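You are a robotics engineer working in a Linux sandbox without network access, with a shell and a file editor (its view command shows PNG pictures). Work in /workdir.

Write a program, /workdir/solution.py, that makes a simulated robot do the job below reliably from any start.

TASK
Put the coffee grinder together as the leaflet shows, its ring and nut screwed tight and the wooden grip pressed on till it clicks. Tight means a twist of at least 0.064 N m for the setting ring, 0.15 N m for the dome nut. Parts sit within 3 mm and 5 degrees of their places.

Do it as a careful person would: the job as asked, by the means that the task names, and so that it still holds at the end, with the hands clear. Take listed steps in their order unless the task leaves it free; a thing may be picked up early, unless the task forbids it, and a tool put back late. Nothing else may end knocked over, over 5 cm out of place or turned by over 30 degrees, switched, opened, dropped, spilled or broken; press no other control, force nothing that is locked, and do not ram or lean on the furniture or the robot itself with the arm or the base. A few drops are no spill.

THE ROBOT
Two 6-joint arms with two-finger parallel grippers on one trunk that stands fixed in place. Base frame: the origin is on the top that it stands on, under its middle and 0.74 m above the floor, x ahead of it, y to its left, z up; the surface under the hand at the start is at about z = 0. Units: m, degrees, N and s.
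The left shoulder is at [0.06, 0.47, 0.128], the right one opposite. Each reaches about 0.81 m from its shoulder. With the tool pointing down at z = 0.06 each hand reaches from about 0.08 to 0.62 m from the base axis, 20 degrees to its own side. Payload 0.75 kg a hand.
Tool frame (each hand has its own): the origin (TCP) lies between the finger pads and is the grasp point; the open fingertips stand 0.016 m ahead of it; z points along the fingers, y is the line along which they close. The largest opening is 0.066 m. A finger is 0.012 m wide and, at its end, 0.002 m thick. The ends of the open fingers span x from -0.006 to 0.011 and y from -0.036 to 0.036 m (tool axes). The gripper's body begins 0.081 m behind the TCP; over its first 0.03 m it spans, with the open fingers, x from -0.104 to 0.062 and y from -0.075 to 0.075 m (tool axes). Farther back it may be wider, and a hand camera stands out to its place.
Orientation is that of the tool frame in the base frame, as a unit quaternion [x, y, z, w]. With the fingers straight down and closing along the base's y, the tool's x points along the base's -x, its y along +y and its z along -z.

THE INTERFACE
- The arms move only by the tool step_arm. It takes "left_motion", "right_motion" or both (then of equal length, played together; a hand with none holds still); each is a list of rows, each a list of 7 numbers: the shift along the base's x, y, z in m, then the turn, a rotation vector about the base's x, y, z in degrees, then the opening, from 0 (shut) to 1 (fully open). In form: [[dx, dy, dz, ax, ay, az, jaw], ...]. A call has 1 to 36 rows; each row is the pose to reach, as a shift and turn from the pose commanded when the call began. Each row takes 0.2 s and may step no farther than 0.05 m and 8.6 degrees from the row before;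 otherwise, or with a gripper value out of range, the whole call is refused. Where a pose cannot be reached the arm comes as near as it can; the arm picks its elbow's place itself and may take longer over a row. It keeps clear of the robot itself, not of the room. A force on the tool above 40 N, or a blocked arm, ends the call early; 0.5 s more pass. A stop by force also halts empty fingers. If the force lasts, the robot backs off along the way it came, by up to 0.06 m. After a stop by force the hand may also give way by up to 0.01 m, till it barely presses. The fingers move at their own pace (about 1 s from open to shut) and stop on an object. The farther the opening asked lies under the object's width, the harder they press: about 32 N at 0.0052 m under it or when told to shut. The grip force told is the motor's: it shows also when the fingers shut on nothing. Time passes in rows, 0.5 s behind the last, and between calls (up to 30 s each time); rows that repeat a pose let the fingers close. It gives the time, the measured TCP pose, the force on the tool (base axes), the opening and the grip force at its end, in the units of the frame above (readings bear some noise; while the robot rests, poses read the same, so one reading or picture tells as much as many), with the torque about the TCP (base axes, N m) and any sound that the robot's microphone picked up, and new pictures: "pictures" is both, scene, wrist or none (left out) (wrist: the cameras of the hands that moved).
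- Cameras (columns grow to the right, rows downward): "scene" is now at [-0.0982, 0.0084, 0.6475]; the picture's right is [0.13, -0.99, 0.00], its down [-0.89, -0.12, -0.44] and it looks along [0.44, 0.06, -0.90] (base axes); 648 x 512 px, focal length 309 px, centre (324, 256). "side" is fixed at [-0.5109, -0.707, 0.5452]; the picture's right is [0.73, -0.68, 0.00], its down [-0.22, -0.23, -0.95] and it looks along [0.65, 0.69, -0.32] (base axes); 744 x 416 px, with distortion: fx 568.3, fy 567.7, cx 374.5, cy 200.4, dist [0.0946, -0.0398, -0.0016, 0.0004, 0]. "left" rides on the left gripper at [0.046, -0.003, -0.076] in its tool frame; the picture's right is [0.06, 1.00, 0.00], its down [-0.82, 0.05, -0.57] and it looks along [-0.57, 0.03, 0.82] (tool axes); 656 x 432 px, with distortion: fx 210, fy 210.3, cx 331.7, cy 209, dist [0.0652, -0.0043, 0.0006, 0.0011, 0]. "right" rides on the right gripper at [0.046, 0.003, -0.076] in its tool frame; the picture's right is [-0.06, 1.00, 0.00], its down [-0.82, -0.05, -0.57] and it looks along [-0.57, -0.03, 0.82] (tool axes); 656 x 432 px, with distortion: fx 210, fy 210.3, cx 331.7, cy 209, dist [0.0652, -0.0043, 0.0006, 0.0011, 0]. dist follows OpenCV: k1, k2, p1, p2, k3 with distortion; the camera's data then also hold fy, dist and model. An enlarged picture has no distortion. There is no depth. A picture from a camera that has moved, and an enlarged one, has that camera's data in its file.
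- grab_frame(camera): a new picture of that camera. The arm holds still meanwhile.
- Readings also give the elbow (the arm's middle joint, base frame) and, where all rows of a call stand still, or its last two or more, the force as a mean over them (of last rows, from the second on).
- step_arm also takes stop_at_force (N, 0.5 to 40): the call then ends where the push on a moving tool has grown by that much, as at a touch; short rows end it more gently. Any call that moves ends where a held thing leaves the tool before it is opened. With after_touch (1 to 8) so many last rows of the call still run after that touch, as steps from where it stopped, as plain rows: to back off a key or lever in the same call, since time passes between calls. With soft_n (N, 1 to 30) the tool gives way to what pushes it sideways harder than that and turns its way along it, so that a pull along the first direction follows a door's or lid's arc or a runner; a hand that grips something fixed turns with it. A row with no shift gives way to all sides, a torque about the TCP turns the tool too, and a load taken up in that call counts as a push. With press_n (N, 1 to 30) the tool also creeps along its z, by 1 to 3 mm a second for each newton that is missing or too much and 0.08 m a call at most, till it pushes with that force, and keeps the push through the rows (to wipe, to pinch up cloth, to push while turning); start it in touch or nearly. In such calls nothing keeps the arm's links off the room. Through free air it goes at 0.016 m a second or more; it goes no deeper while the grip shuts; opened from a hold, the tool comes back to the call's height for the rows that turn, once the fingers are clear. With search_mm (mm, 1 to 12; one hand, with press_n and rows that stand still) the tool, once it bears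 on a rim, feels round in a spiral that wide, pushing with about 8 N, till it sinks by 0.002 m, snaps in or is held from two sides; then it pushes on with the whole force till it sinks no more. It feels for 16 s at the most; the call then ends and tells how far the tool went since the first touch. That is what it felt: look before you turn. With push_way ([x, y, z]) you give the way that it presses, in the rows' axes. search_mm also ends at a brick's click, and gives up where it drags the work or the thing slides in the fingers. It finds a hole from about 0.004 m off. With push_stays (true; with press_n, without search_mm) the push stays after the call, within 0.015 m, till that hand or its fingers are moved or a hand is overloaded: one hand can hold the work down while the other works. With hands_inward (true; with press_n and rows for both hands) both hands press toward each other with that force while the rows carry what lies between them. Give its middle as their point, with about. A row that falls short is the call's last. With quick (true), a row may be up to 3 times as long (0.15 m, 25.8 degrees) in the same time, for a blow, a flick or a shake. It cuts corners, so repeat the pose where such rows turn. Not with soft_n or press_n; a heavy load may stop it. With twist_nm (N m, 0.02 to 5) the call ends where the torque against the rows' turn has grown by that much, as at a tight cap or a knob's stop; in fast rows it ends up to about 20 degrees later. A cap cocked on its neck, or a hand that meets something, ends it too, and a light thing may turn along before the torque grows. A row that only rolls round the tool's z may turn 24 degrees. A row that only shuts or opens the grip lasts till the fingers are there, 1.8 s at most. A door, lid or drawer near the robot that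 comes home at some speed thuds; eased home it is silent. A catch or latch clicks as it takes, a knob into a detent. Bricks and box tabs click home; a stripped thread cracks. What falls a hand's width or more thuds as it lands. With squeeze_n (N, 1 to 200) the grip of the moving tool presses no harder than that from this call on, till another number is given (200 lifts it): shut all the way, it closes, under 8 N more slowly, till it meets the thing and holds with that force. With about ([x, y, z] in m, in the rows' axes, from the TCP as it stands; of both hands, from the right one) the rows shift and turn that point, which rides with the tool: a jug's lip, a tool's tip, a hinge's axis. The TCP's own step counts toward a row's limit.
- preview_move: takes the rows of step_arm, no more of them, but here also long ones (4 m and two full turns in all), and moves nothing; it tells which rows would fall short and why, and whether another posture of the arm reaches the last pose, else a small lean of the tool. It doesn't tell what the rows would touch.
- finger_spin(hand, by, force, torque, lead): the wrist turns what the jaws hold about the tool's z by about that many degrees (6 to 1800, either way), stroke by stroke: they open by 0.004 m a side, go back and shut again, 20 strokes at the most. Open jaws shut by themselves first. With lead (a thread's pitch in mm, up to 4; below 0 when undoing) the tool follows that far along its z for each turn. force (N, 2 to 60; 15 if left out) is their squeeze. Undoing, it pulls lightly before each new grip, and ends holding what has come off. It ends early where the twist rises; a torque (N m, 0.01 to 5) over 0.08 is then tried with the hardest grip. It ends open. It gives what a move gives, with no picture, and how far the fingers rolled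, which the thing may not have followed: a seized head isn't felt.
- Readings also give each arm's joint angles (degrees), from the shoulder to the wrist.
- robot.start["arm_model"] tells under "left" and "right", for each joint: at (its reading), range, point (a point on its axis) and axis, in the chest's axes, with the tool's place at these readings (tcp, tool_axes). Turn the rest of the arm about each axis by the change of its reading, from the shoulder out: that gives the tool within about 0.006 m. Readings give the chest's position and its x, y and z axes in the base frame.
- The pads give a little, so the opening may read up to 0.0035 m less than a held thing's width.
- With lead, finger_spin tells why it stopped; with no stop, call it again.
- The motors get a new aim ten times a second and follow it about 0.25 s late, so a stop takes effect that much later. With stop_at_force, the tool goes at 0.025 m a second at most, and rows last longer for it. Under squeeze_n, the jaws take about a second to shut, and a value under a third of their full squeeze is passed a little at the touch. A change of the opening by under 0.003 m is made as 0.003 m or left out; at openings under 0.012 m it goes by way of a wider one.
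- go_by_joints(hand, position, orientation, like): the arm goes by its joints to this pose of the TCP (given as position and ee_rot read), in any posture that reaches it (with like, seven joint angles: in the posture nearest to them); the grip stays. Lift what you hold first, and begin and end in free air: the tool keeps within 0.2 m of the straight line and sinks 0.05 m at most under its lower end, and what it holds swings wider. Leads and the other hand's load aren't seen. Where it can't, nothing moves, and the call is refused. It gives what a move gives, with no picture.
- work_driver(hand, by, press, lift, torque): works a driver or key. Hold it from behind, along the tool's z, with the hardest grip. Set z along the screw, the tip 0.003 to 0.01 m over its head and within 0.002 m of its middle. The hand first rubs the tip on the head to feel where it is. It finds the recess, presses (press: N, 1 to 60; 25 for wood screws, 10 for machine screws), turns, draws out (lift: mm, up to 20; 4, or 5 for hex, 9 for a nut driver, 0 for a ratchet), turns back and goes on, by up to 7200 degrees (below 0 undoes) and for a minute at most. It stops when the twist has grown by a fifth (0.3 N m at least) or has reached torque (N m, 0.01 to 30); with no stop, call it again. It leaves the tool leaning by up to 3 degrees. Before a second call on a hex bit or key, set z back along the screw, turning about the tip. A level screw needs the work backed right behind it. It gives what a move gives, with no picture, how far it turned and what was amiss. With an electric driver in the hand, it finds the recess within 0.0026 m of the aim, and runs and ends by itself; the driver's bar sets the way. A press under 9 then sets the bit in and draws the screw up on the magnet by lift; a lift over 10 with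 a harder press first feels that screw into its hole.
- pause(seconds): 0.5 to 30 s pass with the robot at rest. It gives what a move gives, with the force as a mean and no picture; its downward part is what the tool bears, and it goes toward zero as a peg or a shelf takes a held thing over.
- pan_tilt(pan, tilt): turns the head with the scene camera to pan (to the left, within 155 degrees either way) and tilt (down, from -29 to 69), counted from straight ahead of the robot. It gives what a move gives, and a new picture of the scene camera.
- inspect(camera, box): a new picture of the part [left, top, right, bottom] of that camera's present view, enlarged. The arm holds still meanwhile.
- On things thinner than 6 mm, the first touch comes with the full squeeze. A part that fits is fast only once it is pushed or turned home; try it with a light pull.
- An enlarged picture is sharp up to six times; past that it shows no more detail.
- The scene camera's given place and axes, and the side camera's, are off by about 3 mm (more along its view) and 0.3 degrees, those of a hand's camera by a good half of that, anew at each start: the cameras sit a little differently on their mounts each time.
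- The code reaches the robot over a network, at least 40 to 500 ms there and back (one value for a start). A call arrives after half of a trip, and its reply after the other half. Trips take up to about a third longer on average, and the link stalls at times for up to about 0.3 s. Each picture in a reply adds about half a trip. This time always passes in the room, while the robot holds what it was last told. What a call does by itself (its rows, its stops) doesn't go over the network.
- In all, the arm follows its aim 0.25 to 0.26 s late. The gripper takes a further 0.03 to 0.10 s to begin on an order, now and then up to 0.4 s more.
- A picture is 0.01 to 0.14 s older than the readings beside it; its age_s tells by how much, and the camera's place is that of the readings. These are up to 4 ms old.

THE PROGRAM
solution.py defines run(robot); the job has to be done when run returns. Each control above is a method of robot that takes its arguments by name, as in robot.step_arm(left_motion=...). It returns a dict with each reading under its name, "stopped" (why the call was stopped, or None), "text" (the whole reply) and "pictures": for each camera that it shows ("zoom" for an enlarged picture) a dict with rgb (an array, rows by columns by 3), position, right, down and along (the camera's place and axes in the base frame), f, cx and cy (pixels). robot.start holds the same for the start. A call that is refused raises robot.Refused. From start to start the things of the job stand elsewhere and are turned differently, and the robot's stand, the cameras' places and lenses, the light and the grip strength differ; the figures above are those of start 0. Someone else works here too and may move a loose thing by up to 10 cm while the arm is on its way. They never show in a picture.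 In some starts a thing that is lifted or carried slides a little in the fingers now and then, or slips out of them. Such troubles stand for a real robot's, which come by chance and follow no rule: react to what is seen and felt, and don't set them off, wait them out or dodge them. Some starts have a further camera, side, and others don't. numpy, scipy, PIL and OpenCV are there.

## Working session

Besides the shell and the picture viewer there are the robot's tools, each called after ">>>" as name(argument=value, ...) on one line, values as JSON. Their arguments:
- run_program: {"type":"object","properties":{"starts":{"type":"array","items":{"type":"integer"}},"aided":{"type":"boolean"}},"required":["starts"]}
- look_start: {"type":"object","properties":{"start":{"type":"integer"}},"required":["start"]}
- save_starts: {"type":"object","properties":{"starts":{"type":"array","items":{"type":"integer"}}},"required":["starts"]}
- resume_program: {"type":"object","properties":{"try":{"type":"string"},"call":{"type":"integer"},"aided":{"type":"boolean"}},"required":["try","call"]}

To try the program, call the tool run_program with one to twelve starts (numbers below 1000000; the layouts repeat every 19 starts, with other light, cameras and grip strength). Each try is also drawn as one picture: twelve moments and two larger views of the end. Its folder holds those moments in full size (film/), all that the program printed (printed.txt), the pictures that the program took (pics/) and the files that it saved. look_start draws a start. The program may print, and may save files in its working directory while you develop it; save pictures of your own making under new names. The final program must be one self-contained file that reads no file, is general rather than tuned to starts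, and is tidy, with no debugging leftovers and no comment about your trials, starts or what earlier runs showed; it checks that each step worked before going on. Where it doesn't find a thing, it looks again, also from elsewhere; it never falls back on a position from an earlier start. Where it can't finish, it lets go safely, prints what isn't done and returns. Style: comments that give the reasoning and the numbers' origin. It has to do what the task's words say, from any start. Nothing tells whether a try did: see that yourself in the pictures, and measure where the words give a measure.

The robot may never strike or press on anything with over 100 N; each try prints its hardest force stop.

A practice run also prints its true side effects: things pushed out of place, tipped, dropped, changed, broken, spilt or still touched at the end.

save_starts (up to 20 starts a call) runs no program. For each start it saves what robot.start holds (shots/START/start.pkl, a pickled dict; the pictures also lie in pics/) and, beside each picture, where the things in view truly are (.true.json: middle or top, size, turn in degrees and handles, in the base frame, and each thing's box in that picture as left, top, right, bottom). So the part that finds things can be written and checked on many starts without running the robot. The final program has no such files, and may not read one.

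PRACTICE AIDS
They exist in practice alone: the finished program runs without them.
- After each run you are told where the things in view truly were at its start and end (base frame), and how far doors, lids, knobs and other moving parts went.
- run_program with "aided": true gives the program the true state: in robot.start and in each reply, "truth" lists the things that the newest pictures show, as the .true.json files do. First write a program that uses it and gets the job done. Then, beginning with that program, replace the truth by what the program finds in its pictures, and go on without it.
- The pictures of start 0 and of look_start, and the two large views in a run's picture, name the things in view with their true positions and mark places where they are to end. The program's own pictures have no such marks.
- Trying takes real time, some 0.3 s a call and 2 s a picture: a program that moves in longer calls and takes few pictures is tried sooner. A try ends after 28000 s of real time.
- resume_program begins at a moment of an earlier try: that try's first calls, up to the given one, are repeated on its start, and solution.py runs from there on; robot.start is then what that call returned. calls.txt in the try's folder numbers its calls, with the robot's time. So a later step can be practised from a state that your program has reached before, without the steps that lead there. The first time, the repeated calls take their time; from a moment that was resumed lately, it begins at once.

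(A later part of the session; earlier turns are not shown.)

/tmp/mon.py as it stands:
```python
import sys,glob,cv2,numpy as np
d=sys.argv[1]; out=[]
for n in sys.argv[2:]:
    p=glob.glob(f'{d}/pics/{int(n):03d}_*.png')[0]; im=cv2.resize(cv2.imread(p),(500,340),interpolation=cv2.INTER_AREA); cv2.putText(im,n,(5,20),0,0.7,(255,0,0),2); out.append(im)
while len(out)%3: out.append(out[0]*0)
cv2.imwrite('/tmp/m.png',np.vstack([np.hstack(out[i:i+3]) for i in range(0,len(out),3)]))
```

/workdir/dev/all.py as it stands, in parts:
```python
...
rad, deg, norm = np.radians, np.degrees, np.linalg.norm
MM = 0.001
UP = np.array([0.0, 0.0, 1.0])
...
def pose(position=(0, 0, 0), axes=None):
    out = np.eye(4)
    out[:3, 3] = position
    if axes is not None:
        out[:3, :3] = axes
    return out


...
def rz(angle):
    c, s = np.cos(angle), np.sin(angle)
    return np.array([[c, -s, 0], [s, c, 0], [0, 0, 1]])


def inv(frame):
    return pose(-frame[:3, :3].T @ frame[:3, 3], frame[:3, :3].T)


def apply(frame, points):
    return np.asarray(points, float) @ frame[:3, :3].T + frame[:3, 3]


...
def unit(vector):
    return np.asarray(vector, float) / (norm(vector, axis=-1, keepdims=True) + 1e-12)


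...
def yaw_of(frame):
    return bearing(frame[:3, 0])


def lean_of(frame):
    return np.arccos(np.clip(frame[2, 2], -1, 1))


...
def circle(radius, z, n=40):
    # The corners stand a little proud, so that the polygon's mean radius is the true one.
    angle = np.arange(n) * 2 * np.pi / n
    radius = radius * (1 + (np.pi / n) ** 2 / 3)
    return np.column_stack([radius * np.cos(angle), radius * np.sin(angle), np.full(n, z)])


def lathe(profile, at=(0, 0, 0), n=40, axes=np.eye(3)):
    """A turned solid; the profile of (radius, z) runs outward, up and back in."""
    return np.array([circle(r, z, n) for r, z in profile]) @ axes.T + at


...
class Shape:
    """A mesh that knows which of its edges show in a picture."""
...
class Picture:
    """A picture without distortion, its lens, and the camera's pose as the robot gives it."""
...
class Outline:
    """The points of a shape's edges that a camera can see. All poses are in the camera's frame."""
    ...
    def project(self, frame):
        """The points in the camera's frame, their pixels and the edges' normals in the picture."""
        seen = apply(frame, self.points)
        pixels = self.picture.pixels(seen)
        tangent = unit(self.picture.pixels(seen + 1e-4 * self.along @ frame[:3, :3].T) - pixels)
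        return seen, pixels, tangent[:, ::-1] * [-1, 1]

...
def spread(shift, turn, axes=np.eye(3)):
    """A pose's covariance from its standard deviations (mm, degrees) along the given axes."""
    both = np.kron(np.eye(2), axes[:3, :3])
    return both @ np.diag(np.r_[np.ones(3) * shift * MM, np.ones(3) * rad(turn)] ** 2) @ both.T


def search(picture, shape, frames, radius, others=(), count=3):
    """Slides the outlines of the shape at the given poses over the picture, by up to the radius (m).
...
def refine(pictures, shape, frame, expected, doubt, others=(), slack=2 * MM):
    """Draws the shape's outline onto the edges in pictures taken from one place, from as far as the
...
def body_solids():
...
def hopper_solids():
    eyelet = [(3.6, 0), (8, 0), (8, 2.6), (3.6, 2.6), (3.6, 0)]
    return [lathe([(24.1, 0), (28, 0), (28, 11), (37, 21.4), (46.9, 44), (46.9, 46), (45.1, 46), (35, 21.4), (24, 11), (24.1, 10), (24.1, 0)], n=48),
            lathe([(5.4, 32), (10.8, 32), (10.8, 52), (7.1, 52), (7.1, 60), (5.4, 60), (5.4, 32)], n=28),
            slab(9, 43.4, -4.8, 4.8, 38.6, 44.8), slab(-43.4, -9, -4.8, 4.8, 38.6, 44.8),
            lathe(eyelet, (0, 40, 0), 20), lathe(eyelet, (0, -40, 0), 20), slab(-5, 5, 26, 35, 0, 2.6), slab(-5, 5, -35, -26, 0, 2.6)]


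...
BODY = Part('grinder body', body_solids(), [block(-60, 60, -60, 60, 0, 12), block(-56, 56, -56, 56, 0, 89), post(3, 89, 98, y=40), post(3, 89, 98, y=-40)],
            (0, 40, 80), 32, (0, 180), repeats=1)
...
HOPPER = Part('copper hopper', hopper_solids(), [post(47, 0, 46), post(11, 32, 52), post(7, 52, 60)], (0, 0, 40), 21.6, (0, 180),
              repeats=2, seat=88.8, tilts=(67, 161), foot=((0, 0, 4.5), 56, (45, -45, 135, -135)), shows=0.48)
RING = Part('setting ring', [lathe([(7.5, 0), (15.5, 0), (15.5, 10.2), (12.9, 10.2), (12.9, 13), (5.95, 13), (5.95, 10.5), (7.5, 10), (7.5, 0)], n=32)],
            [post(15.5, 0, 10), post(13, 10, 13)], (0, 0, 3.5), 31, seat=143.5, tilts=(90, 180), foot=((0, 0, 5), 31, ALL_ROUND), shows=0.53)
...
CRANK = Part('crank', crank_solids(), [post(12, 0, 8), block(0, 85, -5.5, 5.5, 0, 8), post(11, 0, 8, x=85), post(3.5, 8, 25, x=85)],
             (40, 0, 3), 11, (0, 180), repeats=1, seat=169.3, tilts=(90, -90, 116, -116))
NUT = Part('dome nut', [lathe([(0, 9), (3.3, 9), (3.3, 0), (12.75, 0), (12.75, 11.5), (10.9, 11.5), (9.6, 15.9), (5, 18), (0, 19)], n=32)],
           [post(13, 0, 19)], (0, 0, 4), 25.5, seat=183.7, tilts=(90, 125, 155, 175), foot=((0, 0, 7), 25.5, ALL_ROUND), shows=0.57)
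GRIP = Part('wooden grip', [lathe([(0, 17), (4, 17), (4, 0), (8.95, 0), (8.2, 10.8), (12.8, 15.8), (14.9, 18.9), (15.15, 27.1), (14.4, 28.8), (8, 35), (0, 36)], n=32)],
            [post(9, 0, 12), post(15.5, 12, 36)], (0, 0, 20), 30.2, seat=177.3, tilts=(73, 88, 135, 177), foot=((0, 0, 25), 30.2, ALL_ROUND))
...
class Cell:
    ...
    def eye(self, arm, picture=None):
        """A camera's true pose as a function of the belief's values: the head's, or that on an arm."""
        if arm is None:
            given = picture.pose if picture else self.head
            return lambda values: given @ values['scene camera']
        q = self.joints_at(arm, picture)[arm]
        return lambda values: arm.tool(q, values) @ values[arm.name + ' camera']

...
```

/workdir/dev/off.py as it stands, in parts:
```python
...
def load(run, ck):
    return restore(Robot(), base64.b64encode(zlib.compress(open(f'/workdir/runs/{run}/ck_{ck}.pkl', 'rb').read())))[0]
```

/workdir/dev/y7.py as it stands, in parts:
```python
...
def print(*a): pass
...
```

View /tmp/m.png

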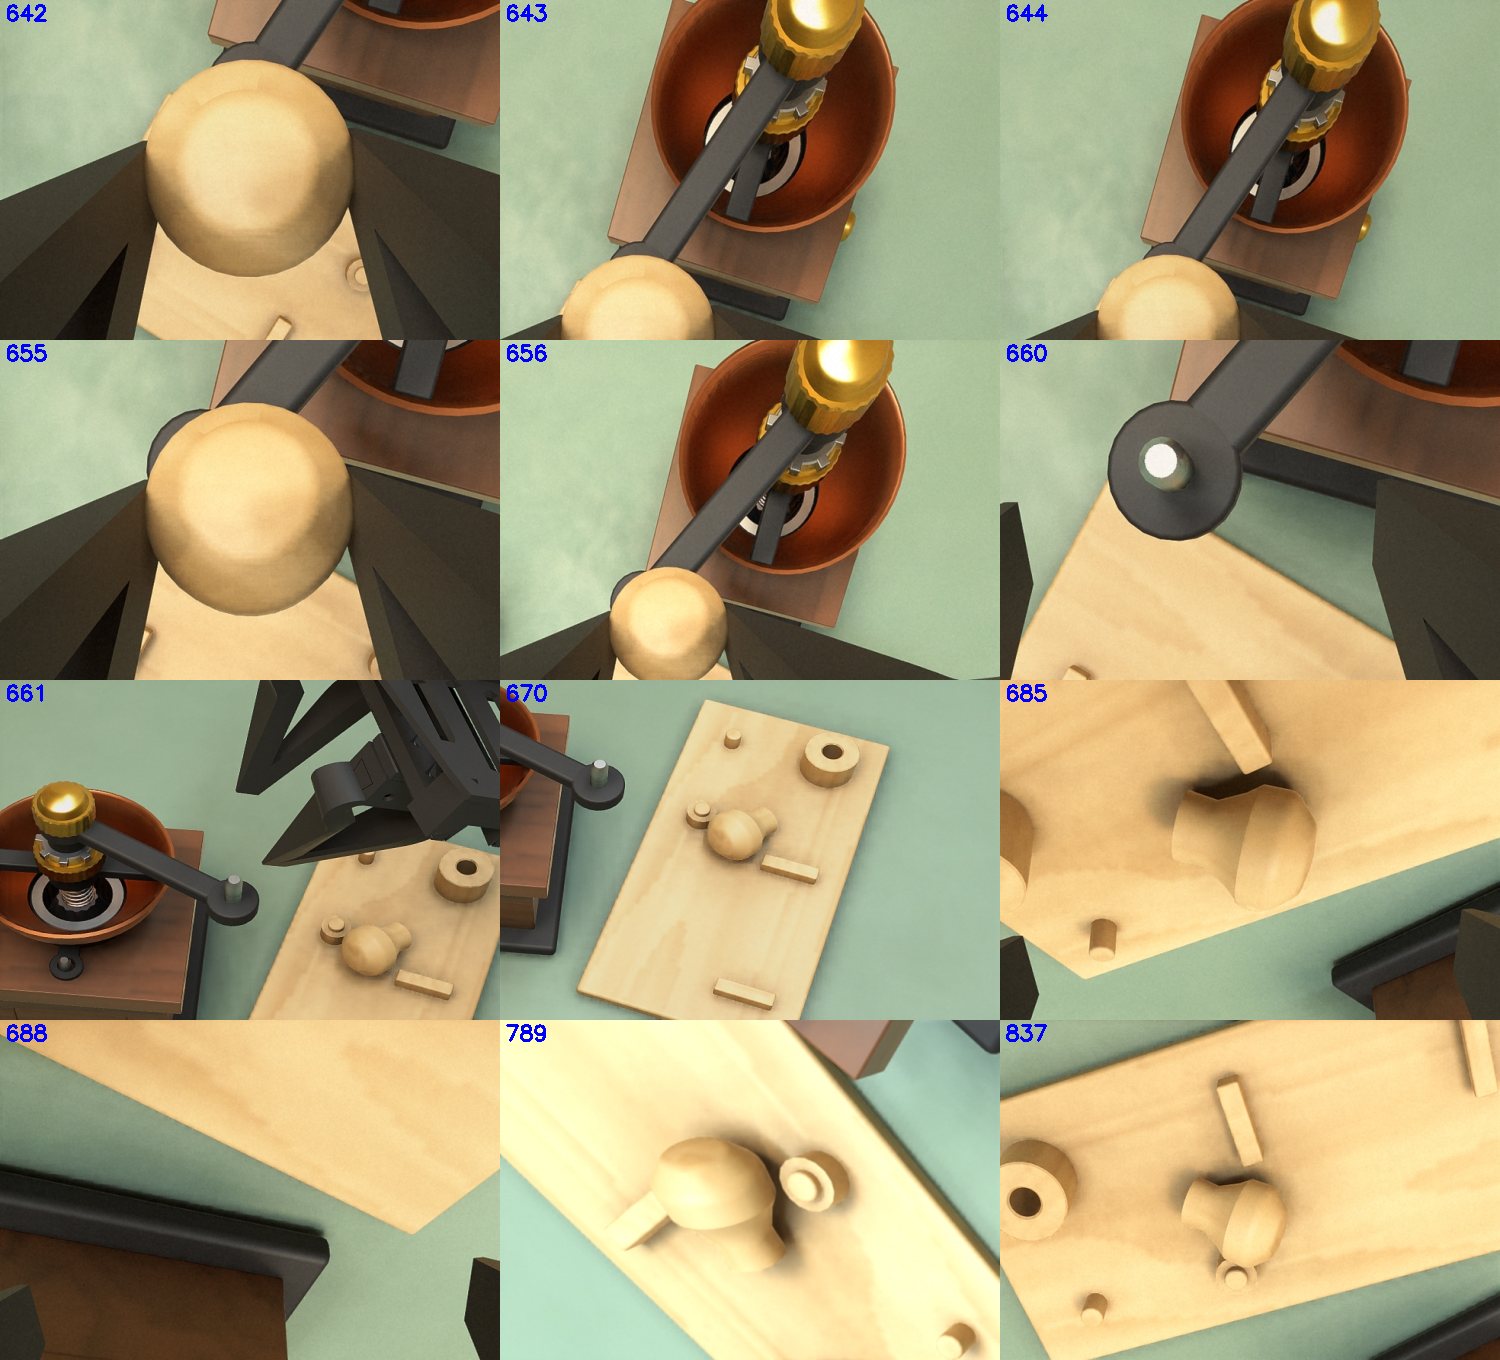

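```bash
cd /workdir/dev; sed -n '/^class Picture/,$p' src/20_vis.py | grep -n "^def \|^class \|    def " ; sed -n '/^def search/,/^def refine/p' src/20_vis.py; sed -n '/^def refine/,$p' src/20_vis.py; grep -n "def overlay\|def draw" -A14 hooks.py | head -40
```

```text
1:class Picture:
4:    def __init__(self, data):
16:    def pixels(self, points):
20:    def inside(self, pixels, margin=0):
23:    def slopes(self, blur):
30:    def edge_strength(self, pixels, normals, blur):
37:    def shrunk(self, by):
45:    def edge_maps(self):
66:class Outline:
69:    def __init__(self, picture, shape, frame, others=(), step=4.0, most=500):
85:    def project(self, frame):
92:    def match(self, frame, radius, blur):
114:def spread(shift, turn, axes=np.eye(3)):
120:def search(picture, shape, frames, radius, others=(), count=3):
145:def refine(pictures, shape, frame, expected, doubt, others=(), slack=2 * MM):
def search(picture, shape, frames, radius, others=(), count=3):
    """Slides the outlines of the shape at the given poses over the picture, by up to the radius (m).
    Gives the best places as (score, pose)."""
    found = []
    for frame in frames:
        middle = apply(frame, shape.middle)
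        scale = picture.f[0] / middle[2]
        small = picture.shrunk(int(max(1, min(scale * shape.reach / 22, scale * 1.5 * MM))))
        outline = Outline(small, shape, frame, others, step=1.5, most=120)
        if len(outline.points) < 12:
            continue
        _, pixels, normals = outline.project(frame)
        r = int(radius * small.f[0] / middle[2]) + 1
        maps = np.pad(small.edge_maps(), ((0, 0), (r, r), (r, r)))
        bins = np.round(np.arctan2(normals[:, 1], normals[:, 0]) / (np.pi / 8)).astype(int) % 8
        score = np.zeros((2 * r + 1, 2 * r + 1), np.float32)
        for k, (u, v) in zip(bins, np.round(pixels).astype(int)):
            score += maps[k, v:v + 2 * r + 1, u:u + 2 * r + 1]
        rows, columns = np.nonzero(score == cv2.dilate(score, np.ones((5, 5))))
        for k in np.argsort(-score[rows, columns])[:count]:
            ray = middle / middle[2] + np.r_[(columns[k] - r, rows[k] - r) / small.f, 0]
            found.append((score[rows[k], columns[k]] / len(bins), shifted(frame, unit(ray) * norm(middle) - middle)))
    return sorted(found, key=lambda item: -item[0])[:count]


def refine(pictures, shape, frame, expected, doubt, others=(), slack=2 * MM):
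def refine(pictures, shape, frame, expected, doubt, others=(), slack=2 * MM):
    """Draws the shape's outline onto the edges in pictures taken from one place, from as far as the
    slack (m), while the expected pose pulls on it as its covariance says.
    Gives the pose, the share of the outline that lies on an edge, and what the pictures add to the
    inverse covariance."""
    prior = np.linalg.inv(doubt)
    scales = [p.f[0] / apply(frame, shape.middle)[2] for p in pictures]
    while True:
        last = slack * max(scales) <= 2.5
        outlines = [Outline(p, shape, frame, others) for p in pictures]
        outlines = [(o, max(slack * scale, 2.5)) for o, scale in zip(outlines, scales) if len(o.points) > 8]
        if not outlines:
            return frame, 0.0, np.zeros((6, 6))
        for _ in range(3):
            told, pull, on_edge = np.zeros((6, 6)), np.zeros(6), []
            for outline, radius in outlines:
                seen, distance, weight, gain = outline.match(frame, radius, 0.8 if radius < 5 else 1.5 if radius < 12 else 3.0)
                slope = np.hstack([gain, np.cross(seen - frame[:3, 3], gain)])
                on_edge.append(weight * (np.abs(distance) < 1.5))
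                # Neighbouring points err together, so a whole outline counts as some 40 readings.
                noise = (0.25 * radius) ** 2 + (SHAPE_ERROR * max(scales)) ** 2
                weight = weight / (1 + (distance / (0.3 * radius)) ** 2) / noise * min(1, 40 / len(weight))
                told += slope.T @ (weight[:, None] * slope)
                pull += slope.T @ (weight * distance)
            frame = nudged(frame, np.linalg.solve(told + prior, pull + prior @ gap(frame, expected)))
        if last:
            return frame, np.concatenate(on_edge).mean(), told
        slack /= 2
19:def overlay(self, tag=''):
20-    arm, pic, part, frame, expected, others, score, surprise, aside = self.last_fit
21-    im = pic.rgb.copy()
22-    for fr, col in ((expected, (255, 255, 0)), (frame, (255, 0, 255))):
23-        o = Outline(pic, part.shape, fr, others, step=5 if col[1] else 3, most=3000)
24-        if len(o.points):
25-            for u, v in np.round(o.project(fr)[1]).astype(int): im[v, u] = col
26-    DEV['n'] += 1; name = f"f{DEV['calls']:04d}_{DEV['n'] % 10}_{arm.name[0] if arm else 's'}_{part.name.split()[-1]}.jpg"
27-    cv2.imwrite(name, im[..., ::-1], [1, 92])
28-    with open('fits.pkl', 'ab') as f: pickle.dump(dict(name=name, part=part.name, jpg=cv2.imencode('.jpg', pic.rgb, [1, 96])[1].tobytes(), f=pic.f, centre=pic.centre, frame=frame, score=score, held=bool(arm) and self.carriers.get(part) is arm, width=arm.width() if arm else 0,
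29-        others=[(next((p.name for p in PARTS + [BOARD] if p.shape is sh), 'fingers'), fr) for sh, fr in others]), f)
30-    g = gap(expected, frame)
31-    log(f"  fit {arm.name if arm else 'scene'} {part.name} {score:.2f} chi {surprise:.0f} sd {aside * 1000:.1f} d {(g[:3] * 1000).round(1)} {deg(g[3:]).round(1)} {name}")
32-_fit = Cell.fit
33-def fit(self, *a, **k):
```

```bash
cd /workdir/dev; cat > t3.py <<'EOF'
import sys, glob, json, os, pickle
src = '\n\n'.join(open(f).read() for f in sorted(glob.glob('/workdir/dev/src/*.py')))
exec(compile(src, 'all.py', 'exec'))
np.set_printoptions(precision=1, suppress=True, linewidth=200)
R='/workdir/runs/039_start203/pics/'
def P(n):
    p=glob.glob(R+f'{n:03d}_*.json')[0]; j = json.load(open(p)); j['rgb'] = cv2.imread(p[:-5] + '.png')[..., ::-1].copy(); return Picture(j)
body=pose((0.212,0.151,0),rz(rad(99)))
def draw(im,pic,shape,fr,col,others=()):
    o=Outline(pic,shape,fr,others,step=3,most=3000)
    if len(o.points):
        for u,v in np.round(o.project(fr)[1]).astype(int): cv2.circle(im,(u,v),1,col,-1)
out=[]
# grip in camera frame from 642 / 655
def fitgrip(n):
    pic=P(n); c=unit(np.r_[(np.array([328,216])-pic.centre)/pic.f,1])
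    up=pic.pose[:3,:3].T@UP
    axes=np.column_stack([unit(np.cross([0,1,0],up)),unit(np.cross(up,np.cross([0,1,0],up))),up])
    fr=[pose(c*d-axes@GRIP.shape.middle,axes) for d in (0.09,0.095,0.1,0.105)]
    res=[refine([pic],GRIP.shape,f,f,spread(5,3),slack=2*MM) for _,f in search(pic,GRIP.shape,fr,0.008)]
    f,s,t=max(res,key=lambda r:r[1]); im=pic.rgb.copy(); draw(im,pic,GRIP.shape,f,(255,0,255)); out.append(im); print(n,'grip',round(s,2),f[:3,3]*1000, f[:3,2].round(2)*100); return f
g1,g2=fitgrip(642),fitgrip(655)
for n,g in ((644,g1),(656,g2)):
    pic=P(n); oth=[(GRIP.shape,g)]
    f0=inv(pic.pose)@body
    res=[refine([pic],BODY.shape,f,f,spread(10,4),oth,slack=5*MM) for _,f in search(pic,BODY.shape,[f0@pose((0,0,z),rz(a)) for a in rad([-6,-3,0,3,6]) for z in (-0.01,0,0.01)],0.03,oth,count=6)]
    f,s,t=max(res,key=lambda r:r[1]); im=pic.rgb.copy(); draw(im,pic,BODY.shape,f,(0,255,255),oth)
    oth2=oth+[(NUT.shape,f@pose(UP*0.1778))]
    res=[]
    for a in rad(np.arange(-120,-90,2)):
        c=f@pose(UP*CRANK.seat,rz(a-rad(99))); res.append(refine([pic],CRANK.shape,c,c,spread(1.5,[1,1,4],c),oth2,slack=2*MM))
    c,s2,t=max(res,key=lambda r:r[1]); draw(im,pic,CRANK.shape,c,(255,255,0),oth2); draw(im,pic,GRIP.shape,g,(255,0,255)); out.append(im)
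    print(n,'body',round(s,2),'crank',round(s2,2),'yaw on body',deg(yaw_of(inv(f)@c)).round(1),'hub',(inv(f)@c)[:3,3]*1000,'grip foot on crank',(inv(c)@g)[:3,3]*1000,'on body',(inv(f)@g)[:3,3]*1000, 'lean',deg(lean_of(inv(f)@g)).round(1),[round(r[1],2) for r in res])
cv2.imwrite('/tmp/m.png',np.vstack([np.hstack(out[:2]),np.hstack(out[2:])])[...,::-1])
EOF
python3 t3.py
```

```text
642 grip 0.9 [  0.6 -17.4 118.2] [ -7.  14. -99.]
655 grip 0.9 [  0.4 -17.1 118.6] [ -6.  14. -99.]
644 body 0.49 crank 0.77 yaw on body 161.2 hub [ -0.2   0.3 169.6] grip foot on crank [94.9 13.  47.3] on body [-94.5  17.9 216.6] lean 1.2 [np.float32(0.09), np.float32(0.1), np.float32(0.11), np.float32(0.1), np.float32(0.11), np.float32(0.15), np.float32(0.09), np.float32(0.17), np.float32(0.48), np.float32(0.63), np.float32(0.76), np.float32(0.77), np.float32(0.25), np.float32(0.17), np.float32(0.11)]
656 body 0.42 crank 0.66 yaw on body 152.5 hub [  0.8  -0.4 169.6] grip foot on crank [73.9 13.7 16. ] on body [-71.1  21.4 185.6] lean 6.1 [np.float32(0.12), np.float32(0.11), np.float32(0.18), np.float32(0.21), np.float32(0.48), np.float32(0.58), np.float32(0.66), np.float32(0.63), np.float32(0.26), np.float32(0.14), np.float32(0.2), np.float32(0.2), np.float32(0.2), np.float32(0.2), np.float32(0.21)]
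```

View /tmp/m.png

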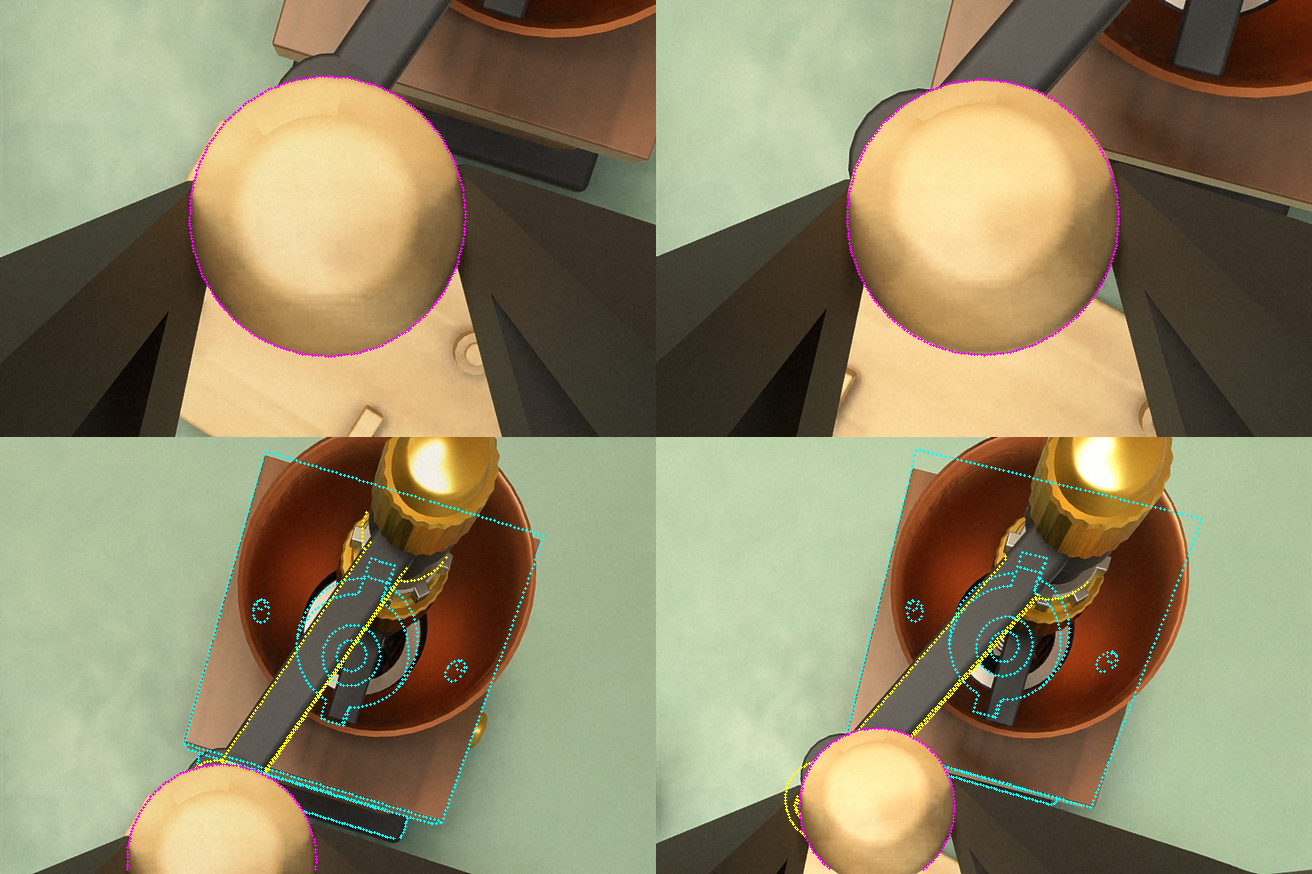

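```bash
cd /workdir/dev; python3 - <<'EOF'
s=open('t3.py').read()
i=s.index("for n,g in ((644")
s=s[:i]+'''
out.clear()
def moved(solids,R,t): return [x@R.T+t for x in solids]
def stack(f): return [(HOPPER.shape,f@pose(UP*HOPPER.seat)),(NUT.shape,f@pose(UP*0.1778)),(RING.shape,f@pose(UP*0.1392)),(CRANK.shape,f@pose(UP*CRANK.seat,rz(rad(157))))]
ALL=Shape(*body_solids(),*moved(hopper_solids(),np.eye(3),(0,0,88.8)),lathe([(0, 9), (3.3, 9), (3.3, 0), (12.75, 0), (12.75, 11.5), (10.9, 11.5), (9.6, 15.9), (5, 18), (0, 19)],(0,0,177.8), n=32))
for n,g in ((643,g1),(644,g1),(656,g2)):
    pic=P(n); oth=[(GRIP.shape,g)]
    f0=inv(pic.pose)@body
    res=[]
    for _,f in search(pic,ALL,[f0@pose((0,0,z),rz(a)) for a in rad([-6,-3,0,3,6]) for z in (-0.01,0,0.01)],0.03,oth,count=6):
        for sl in (8,3):
            f,s,t=refine([pic],ALL,f,f,spread(10,4),oth+stack(f)[2:],slack=sl*MM)
        res.append((f,s,t))
    f,s,t=max(res,key=lambda r:r[1]); im=pic.rgb.copy(); draw(im,pic,ALL,f,(0,255,255),oth)
    oth2=oth+[(NUT.shape,f@pose(UP*0.1778))]
    res=[]
    for a in rad(np.arange(-120,-90,2)):
        c=f@pose(UP*CRANK.seat,rz(a-rad(99))); res.append(refine([pic],CRANK.shape,c,c,spread(0.7,[.5,.5,4],c),oth2,slack=2*MM))
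    c,s2,t=max(res,key=lambda r:r[1]); draw(im,pic,CRANK.shape,c,(255,255,0),oth2); draw(im,pic,GRIP.shape,g,(255,0,255)); out.append(im)
    print(n,'body',round(s,2),'crank',round(s2,2),'yaw on body',deg(yaw_of(inv(f)@c)).round(1),'hub',(inv(f)@c)[:3,3]*1000,'pin on body',apply(inv(f)@c,(0.085,0,0.008))*1000,'grip head on crank',apply(inv(c)@g,(0,0,0.023))*1000,'on body',apply(inv(f)@g,(0,0,0.023))*1000, 'lean',deg(lean_of(inv(f)@g)).round(1))
out.append(P(660).rgb)
cv2.imwrite('/tmp/m.png',np.vstack([np.hstack(out[:2]),np.hstack(out[2:])])[...,::-1])
'''
open('t4.py','w').write(s)
EOF
python3 t4.py; cd ../runs/039_start203; python3 /tmp/mon.py . 629 631 639; cp /tmp/m.png /tmp/m2.png; cd /workdir/dev; python3 t4.py >/dev/null
```

```text
642 grip 0.9 [  0.6 -17.4 118.2] [ -7.  14. -99.]
655 grip 0.9 [  0.4 -17.1 118.6] [ -6.  14. -99.]
643 body 0.76 crank 0.67 yaw on body 161.9 hub [ -0.3  -0.1 169. ] pin on body [-81.1  26.3 176.9] grip head on crank [100.4  12.5  66. ] on body [-99.7  19.  234.8] lean 2.0
644 body 0.77 crank 0.68 yaw on body 161.6 hub [ -0.8  -0.1 168.8] pin on body [-81.5  26.7 176.6] grip head on crank [99.9 12.7 66.6] on body [-99.9  19.2 235.1] lean 2.0
656 body 0.74 crank 0.79 yaw on body 153.0 hub [ -0.2   0.1 169.1] pin on body [-75.9  38.6 177. ] grip head on crank [84.4 12.4 32. ] on body [-81.   27.2 200.8] lean 1.0
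```

View /tmp/m.png

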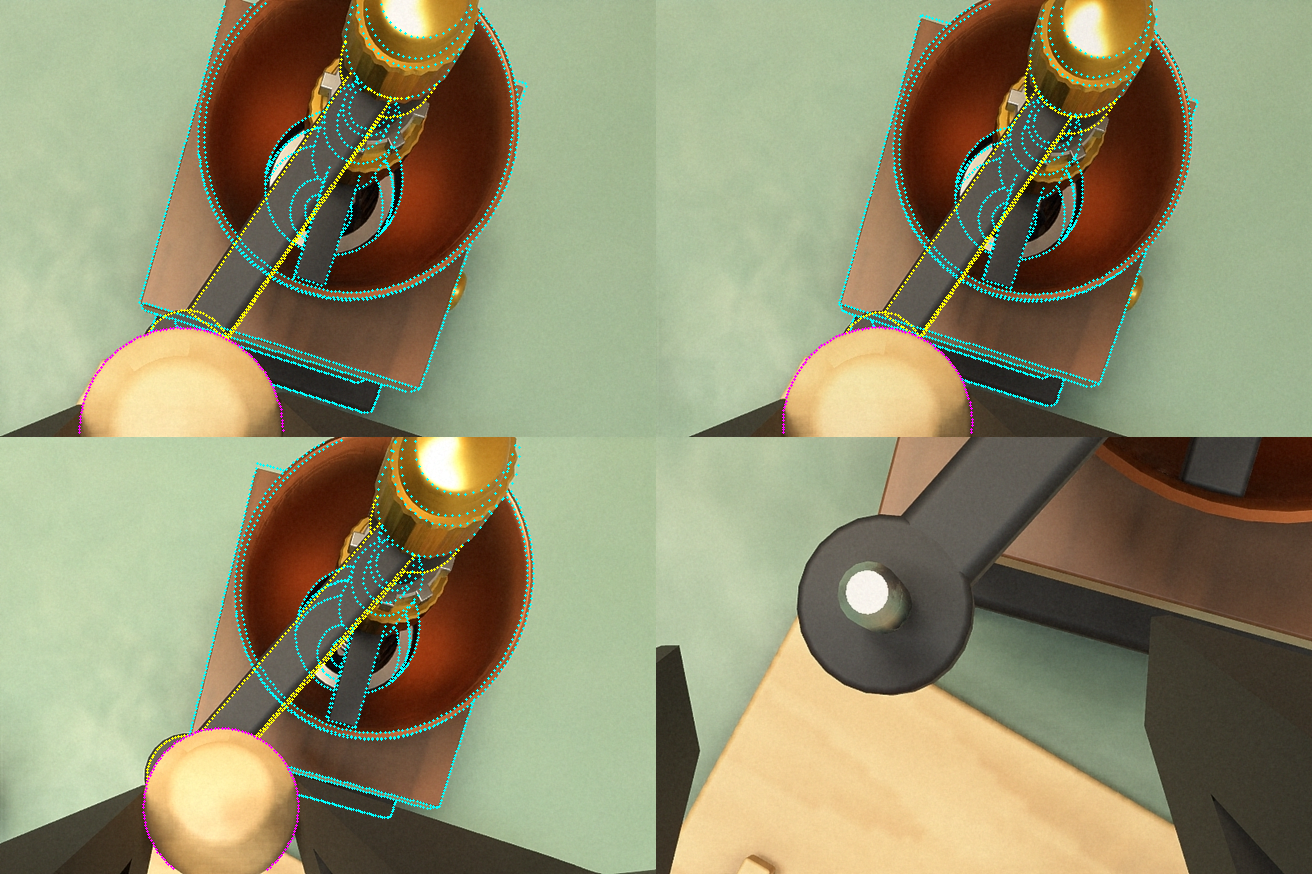

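View /tmp/m2.png

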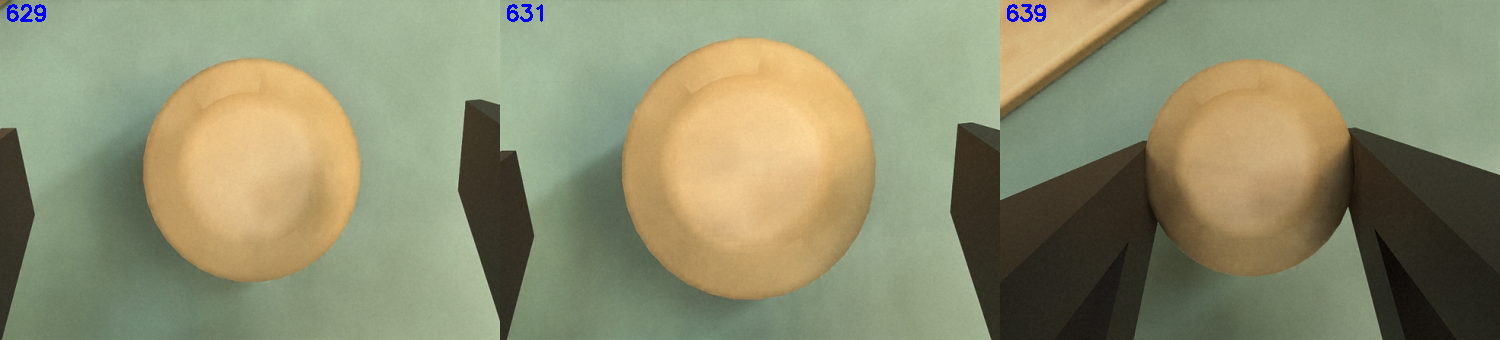

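```bash
cd /workdir/runs; for d in 036_start* 037_start* 035_start*; do [ -f $d/log.txt ] && grep " fit " $d/log.txt | awk -v d=$d '{ if ($0 ~ /fit (left|right) crank/ && prev ~ /wooden grip/) print d, $0; prev=$0 }' | cut -c1-140; done
```

```text
036_start171 [867|1813]   fit left crank 0.60 chi 0 sd 0.4 d [-0.1  0.1  0.1] [ 0.1 -0.6  0.4] f0867_7_l_crank.jpg
036_start171 [876|1841]   fit right crank 0.62 chi 5 sd 0.9 d [ 1.3 -1.   0.2] [0.6 0.9 0.4] f0876_9_r_crank.jpg
036_start172 [850|1630]   fit left crank 0.49 chi 0 sd 0.5 d [ 0.   0.  -0.1] [-0.1  1.  -1. ] f0850_2_l_crank.jpg
036_start172 [859|1655]   fit right crank 0.60 chi 5 sd 0.8 d [-1.2  0.4 -0.4] [0.5 0.5 0.5] f0859_4_r_crank.jpg
036_start174 [930|1706]   fit left crank 0.81 chi 0 sd 0.3 d [-0.1 -0.   0. ] [-0.   1.9 -2.7] f0930_7_l_crank.jpg
036_start174 [939|1728]   fit right crank 0.79 chi 12 sd 0.7 d [1.7 1.3 0.7] [0.1 0.4 0.6] f0939_9_r_crank.jpg
036_start179 [757|1298]   fit left crank 0.55 chi 1 sd 0.5 d [-0.3  0.  -0. ] [-0.1 -0.8  0.3] f0757_6_l_crank.jpg
036_start179 [766|1323]   fit right crank 0.50 chi 3 sd 0.8 d [1.1 0.6 0.4] [0.9 0.3 0.1] f0766_8_r_crank.jpg
036_start181 [804|1414]   fit right crank 0.35 chi 3 sd 0.3 d [ 0.2 -0.5 -0.2] [-0.   1.  -0.7] f0804_9_r_crank.jpg
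036_start181 [812|1428]   fit right crank 0.59 chi 5 sd 0.8 d [-0.7 -0.9 -0.6] [2.8 0.7 0.5] f0812_1_r_crank.jpg
036_start183 [851|1817]   fit left crank 0.21 chi 0 sd 0.3 d [0. 0. 0.] [-0.  -0.6  1.6] f0851_9_l_crank.jpg
036_start183 [1242|2711]   fit left crank 0.56 chi 0 sd 0.3 d [0.  0.1 0. ] [-0.1 -0.2  0.3] f1242_9_l_crank.jpg
036_start183 [1251|2738]   fit right crank 0.64 chi 4 sd 0.7 d [ 0.8  0.6 -0. ] [0.7 0.6 0.7] f1251_1_r_crank.jpg
036_start184 [809|1628]   fit right crank 0.66 chi 0 sd 0.3 d [-0.1  0.1  0.1] [ 0.2  0.1 -0.2] f0809_9_r_crank.jpg
036_start184 [818|1649]   fit right crank 0.68 chi 3 sd 0.8 d [0.1 0.  0.2] [0.6 1.  0.1] f0818_1_r_crank.jpg
036_start186 [782|1319]   fit left crank 0.64 chi 1 sd 0.4 d [ 0.3 -0.   0.1] [ 0.1 -0.  -0.2] f0782_0_l_crank.jpg
036_start186 [790|1340]   fit right crank 0.69 chi 2 sd 0.9 d [-0.9  0.6 -0.6] [-0.5  0.4  0.3] f0790_2_r_crank.jpg
036_start187 [716|1394]   fit right crank 0.57 chi 0 sd 0.4 d [0.1 0.1 0.1] [-0.1 -0.6  0.5] f0716_2_r_crank.jpg
036_start187 [725|1418]   fit left crank 0.68 chi 2 sd 0.8 d [ 0.2  0.4 -0.1] [ 0.5 -0.8 -0.4] f0725_4_l_crank.jpg
036_start188 [804|1501]   fit left crank 0.85 chi 0 sd 0.7 d [ 0.1 -0.1 -0. ] [-0.   0.  -0.2] f0804_6_l_crank.jpg
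036_start188 [812|1525]   fit right crank 0.70 chi 2 sd 0.9 d [ 0.8 -0.7 -0.1] [0.3 0.4 0.4] f0812_8_r_crank.jpg
037_start180 [926|1864]   fit left crank 0.51 chi 0 sd 0.3 d [ 0.2 -0.   0. ] [-0.1 -0.1  0. ] f0926_5_l_crank.jpg
037_start180 [934|1886]   fit right crank 0.81 chi 14 sd 0.8 d [2.1 1.3 0.3] [0.7 0.5 0.7] f0934_7_r_crank.jpg
035_start133 [750|1397]   fit right crank 0.72 chi 2 sd 0.9 d [-0.7 -0.2 -0.6] [0.2 0.4 0.4] f0750_2_r_crank.jpg
035_start134 [998|2021]   fit right crank 0.66 chi 3 sd 0.7 d [-0.4 -0.8 -0.6] [0.7 0.3 0.3] f0998_4_r_crank.jpg
035_start135 [644|1208]   fit right crank 0.63 chi 3 sd 0.7 d [-0.4 -0.  -0.3] [0.7 0.8 0.6] f0644_4_r_crank.jpg
035_start140 [670|1374]   fit right crank 0.49 chi 3 sd 0.8 d [1.1 0.7 0.1] [2.  0.3 0.1] f0670_4_r_crank.jpg
035_start142 [630|1141]   fit right crank 0.84 chi 1 sd 0.9 d [0.8 0.4 0.3] [ 1.5 -0.2  0.1] f0630_6_r_crank.jpg
035_start143 [752|1369]   fit right crank 0.53 chi 6 sd 0.8 d [-0.8 -0.9 -0.7] [1.7 0.8 0.5] f0752_7_r_crank.jpg
035_start145 [667|1282]   fit right crank 0.64 chi 6 sd 0.8 d [-1.4  0.2 -0.6] [0.3 0.4 0.6] f0667_9_r_crank.jpg
035_start146 [944|1667]   fit right crank 0.60 chi 1 sd 0.9 d [ 0.4  0.4 -0.4] [-0.4  0.3  0. ] f0944_6_r_crank.jpg
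035_start148 [746|1538]   fit right crank 0.71 chi 1 sd 0.9 d [-0.1  0.8  0.1] [1.  0.2 0.2] f0746_6_r_crank.jpg
035_start151 [656|1277]   fit right crank 0.65 chi 6 sd 0.8 d [ 1.3 -1.2 -0.3] [0.4 0.6 0.5] f0656_7_r_crank.jpg
```

```bash
cd /workdir; md5sum solution.py dev/final_b.py; wc -l solution.py; ls dev dev/src; grep -n "def put_grip_on" -A110 dev/src/80_steps.py
```

```text
ab29c778abba4ff4e987050763e100f0  solution.py
ab29c778abba4ff4e987050763e100f0  dev/final_b.py
2673 solution.py
dev:
a1.py
a4.py
a5.py
a6.py
a7.py
all.py
an3.py
build.py
col.py
conf.py
conf2.py
d1.txt
d2.txt
d3.py
d4.py
d5.py
d6.py
d7.py
d8.py
d9.py
data.py
dry.py
e1.py
e10.py
e11.py
e12.py
e2.py
e3.py
e4.py
e5.py
e6.py
e7.py
e8.py
e9.py
ed.py
ffit.py
final_a.py
final_b.py
ft.py
g1.py
g2.py
g3.py
geo.py
hooks.py
kin1.py
kin2.pkl
kin2.py
kin3.py
lay.py
lg.sh
lq.sh
mos.py
moved.py
nfit.py
off.py
parts0.py
pv.py
q1.py
sfit.py
sh.py
shf.py
src
src_old_1
src_old_10
src_old_11
src_old_2
src_old_3
src_old_4
src_old_5
src_old_6
src_old_7
src_old_8
src_old_9
t1.py
t137.py
t2.py
t3.py
t4.py
unused.py
v1.py
v2.py
vis.py
x1.py
x2.py
x3.py
x4.py
xl2.py
xl4.py
xlib.py
y1.py
y2.py
y3.py
y4.py
y5.py
y6.py
y7.py
y8.py

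dev/src:
00_doc.py
10_geo.py
20_vis.py
30_parts.py
40_belief.py
50_arm.py
60_cell.py
70_hands.py
75_find.py
78_room.py
80_steps.py
90_run.py
456:def put_grip_on(cell):
457-    """First the crank is turned, if need be, to where the grip can be put on and pressed."""
458-    def cost(turn):
459-        crank = level_crank(cell, turn)
460-        goals = {yaw: [crank @ pose((TAIL, 0, up), rz(yaw)) for up in (0.008, 0.045)] for yaw in GRIP.yaws}
461-        pinch = best_pinch(cell, crank)[0]
462-        return pinch + 1.5 * (turn > 0) + (0 if pinch < np.inf and best_way(cell, GRIP, goals, (CRANK,)) else 3)
463-
464-    turn = min(rad(np.arange(0, 360, 30)), key=cost) if cost(0) > 1.5 else 0
465-    swing_crank(cell, yaw_of(cell.belief.values[CRANK]) - turn)
466-    cell.snaps = 0
467-    arm = put_on(cell, GRIP, CRANK, floor=-1 * MM, within=4.5 * MM)
468-    cell.belief.loosen(CRANK, spread(0, [0, 0, 8]))  # a grip that misses the pin pushes it aside, by 12 mm
469-    if not cell.snaps and cell.look(arm, CRANK) and norm(gap(cell.frame_of(GRIP), seat_of(cell, GRIP, 0))[:2]) > 7 * MM:
470-        raise Trouble('the grip has gone down beside the pin')
471-    leave_on(cell, arm, shift=1, lean=1.5)
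472-
473-
474-def press_grip(cell):
475-    """The grip and the crank's tail are squeezed together, so that the press doesn't tip the grinder."""
476-    if cell.snaps:
477-        return
478-    cost, arm, pinch = best_pinch(cell, level_crank(cell))
479-    if cost == np.inf:
480-        raise Trouble('no hand can press the grip')
481-    make_way(cell, arm)
482-    come_beside(arm, backed(cell.frame_of(CRANK) @ pinch, 0.05), WIDEST)
483-    see_crank(cell, arm)
484-    arm.line(cell.frame_of(CRANK) @ pinch, speed=0.05)
485-    arm.settle(cell.frame_of(CRANK) @ pinch, 1.5 * MM)
486-    arm.grip(0)
487-    arm.send([arm.command] * 3)
488-    arm.grip(WIDEST)
489-    arm.line(backed(arm.tool(), 0.05), speed=0.06)
490-    see_crank(cell, arm)
491-    if not cell.snaps:
492-        raise Trouble('the grip has not clicked')
493-
494-
495-def finish(cell):
496-    """Turns the crank as in the leaflet's last picture, and sees that the parts which show are in place."""
497-    swing_crank(cell, 0)
498-    make_way(cell)
499-    see_body(cell, None)
500-    missing = [str(part) for part in (HOPPER, NUT, GRIP) if not cell.look(None, part, least=0.35)]
501-    if missing:
502-        raise Trouble(f'the {" and the ".join(missing)} cannot be seen in place')
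503-
504-
505-# Each step with the part that it puts on, if any.
506-STEPS = [('drawer in', put_drawer_in, None), ('ring burr in', put_burr_in, BURR), ('shaft in', put_shaft_in, SHAFT),
507-         ('spring on', put_spring_on, SPRING), ('hopper on', put_hopper_on, HOPPER), ('setting ring on', put_ring_on, RING),
508-         ('setting ring tight', tighten_ring, None), ('washer on', put_washer_on, WASHER), ('spacer on', put_spacer_on, SPACER),
509-         ('crank on', put_crank_on, CRANK), ('dome nut on', put_nut_on, NUT), ('dome nut tight', tighten_nut, None),
510-         ('wooden grip on', put_grip_on, GRIP), ('wooden grip pressed', press_grip, None), ('last check', finish, None)]
```

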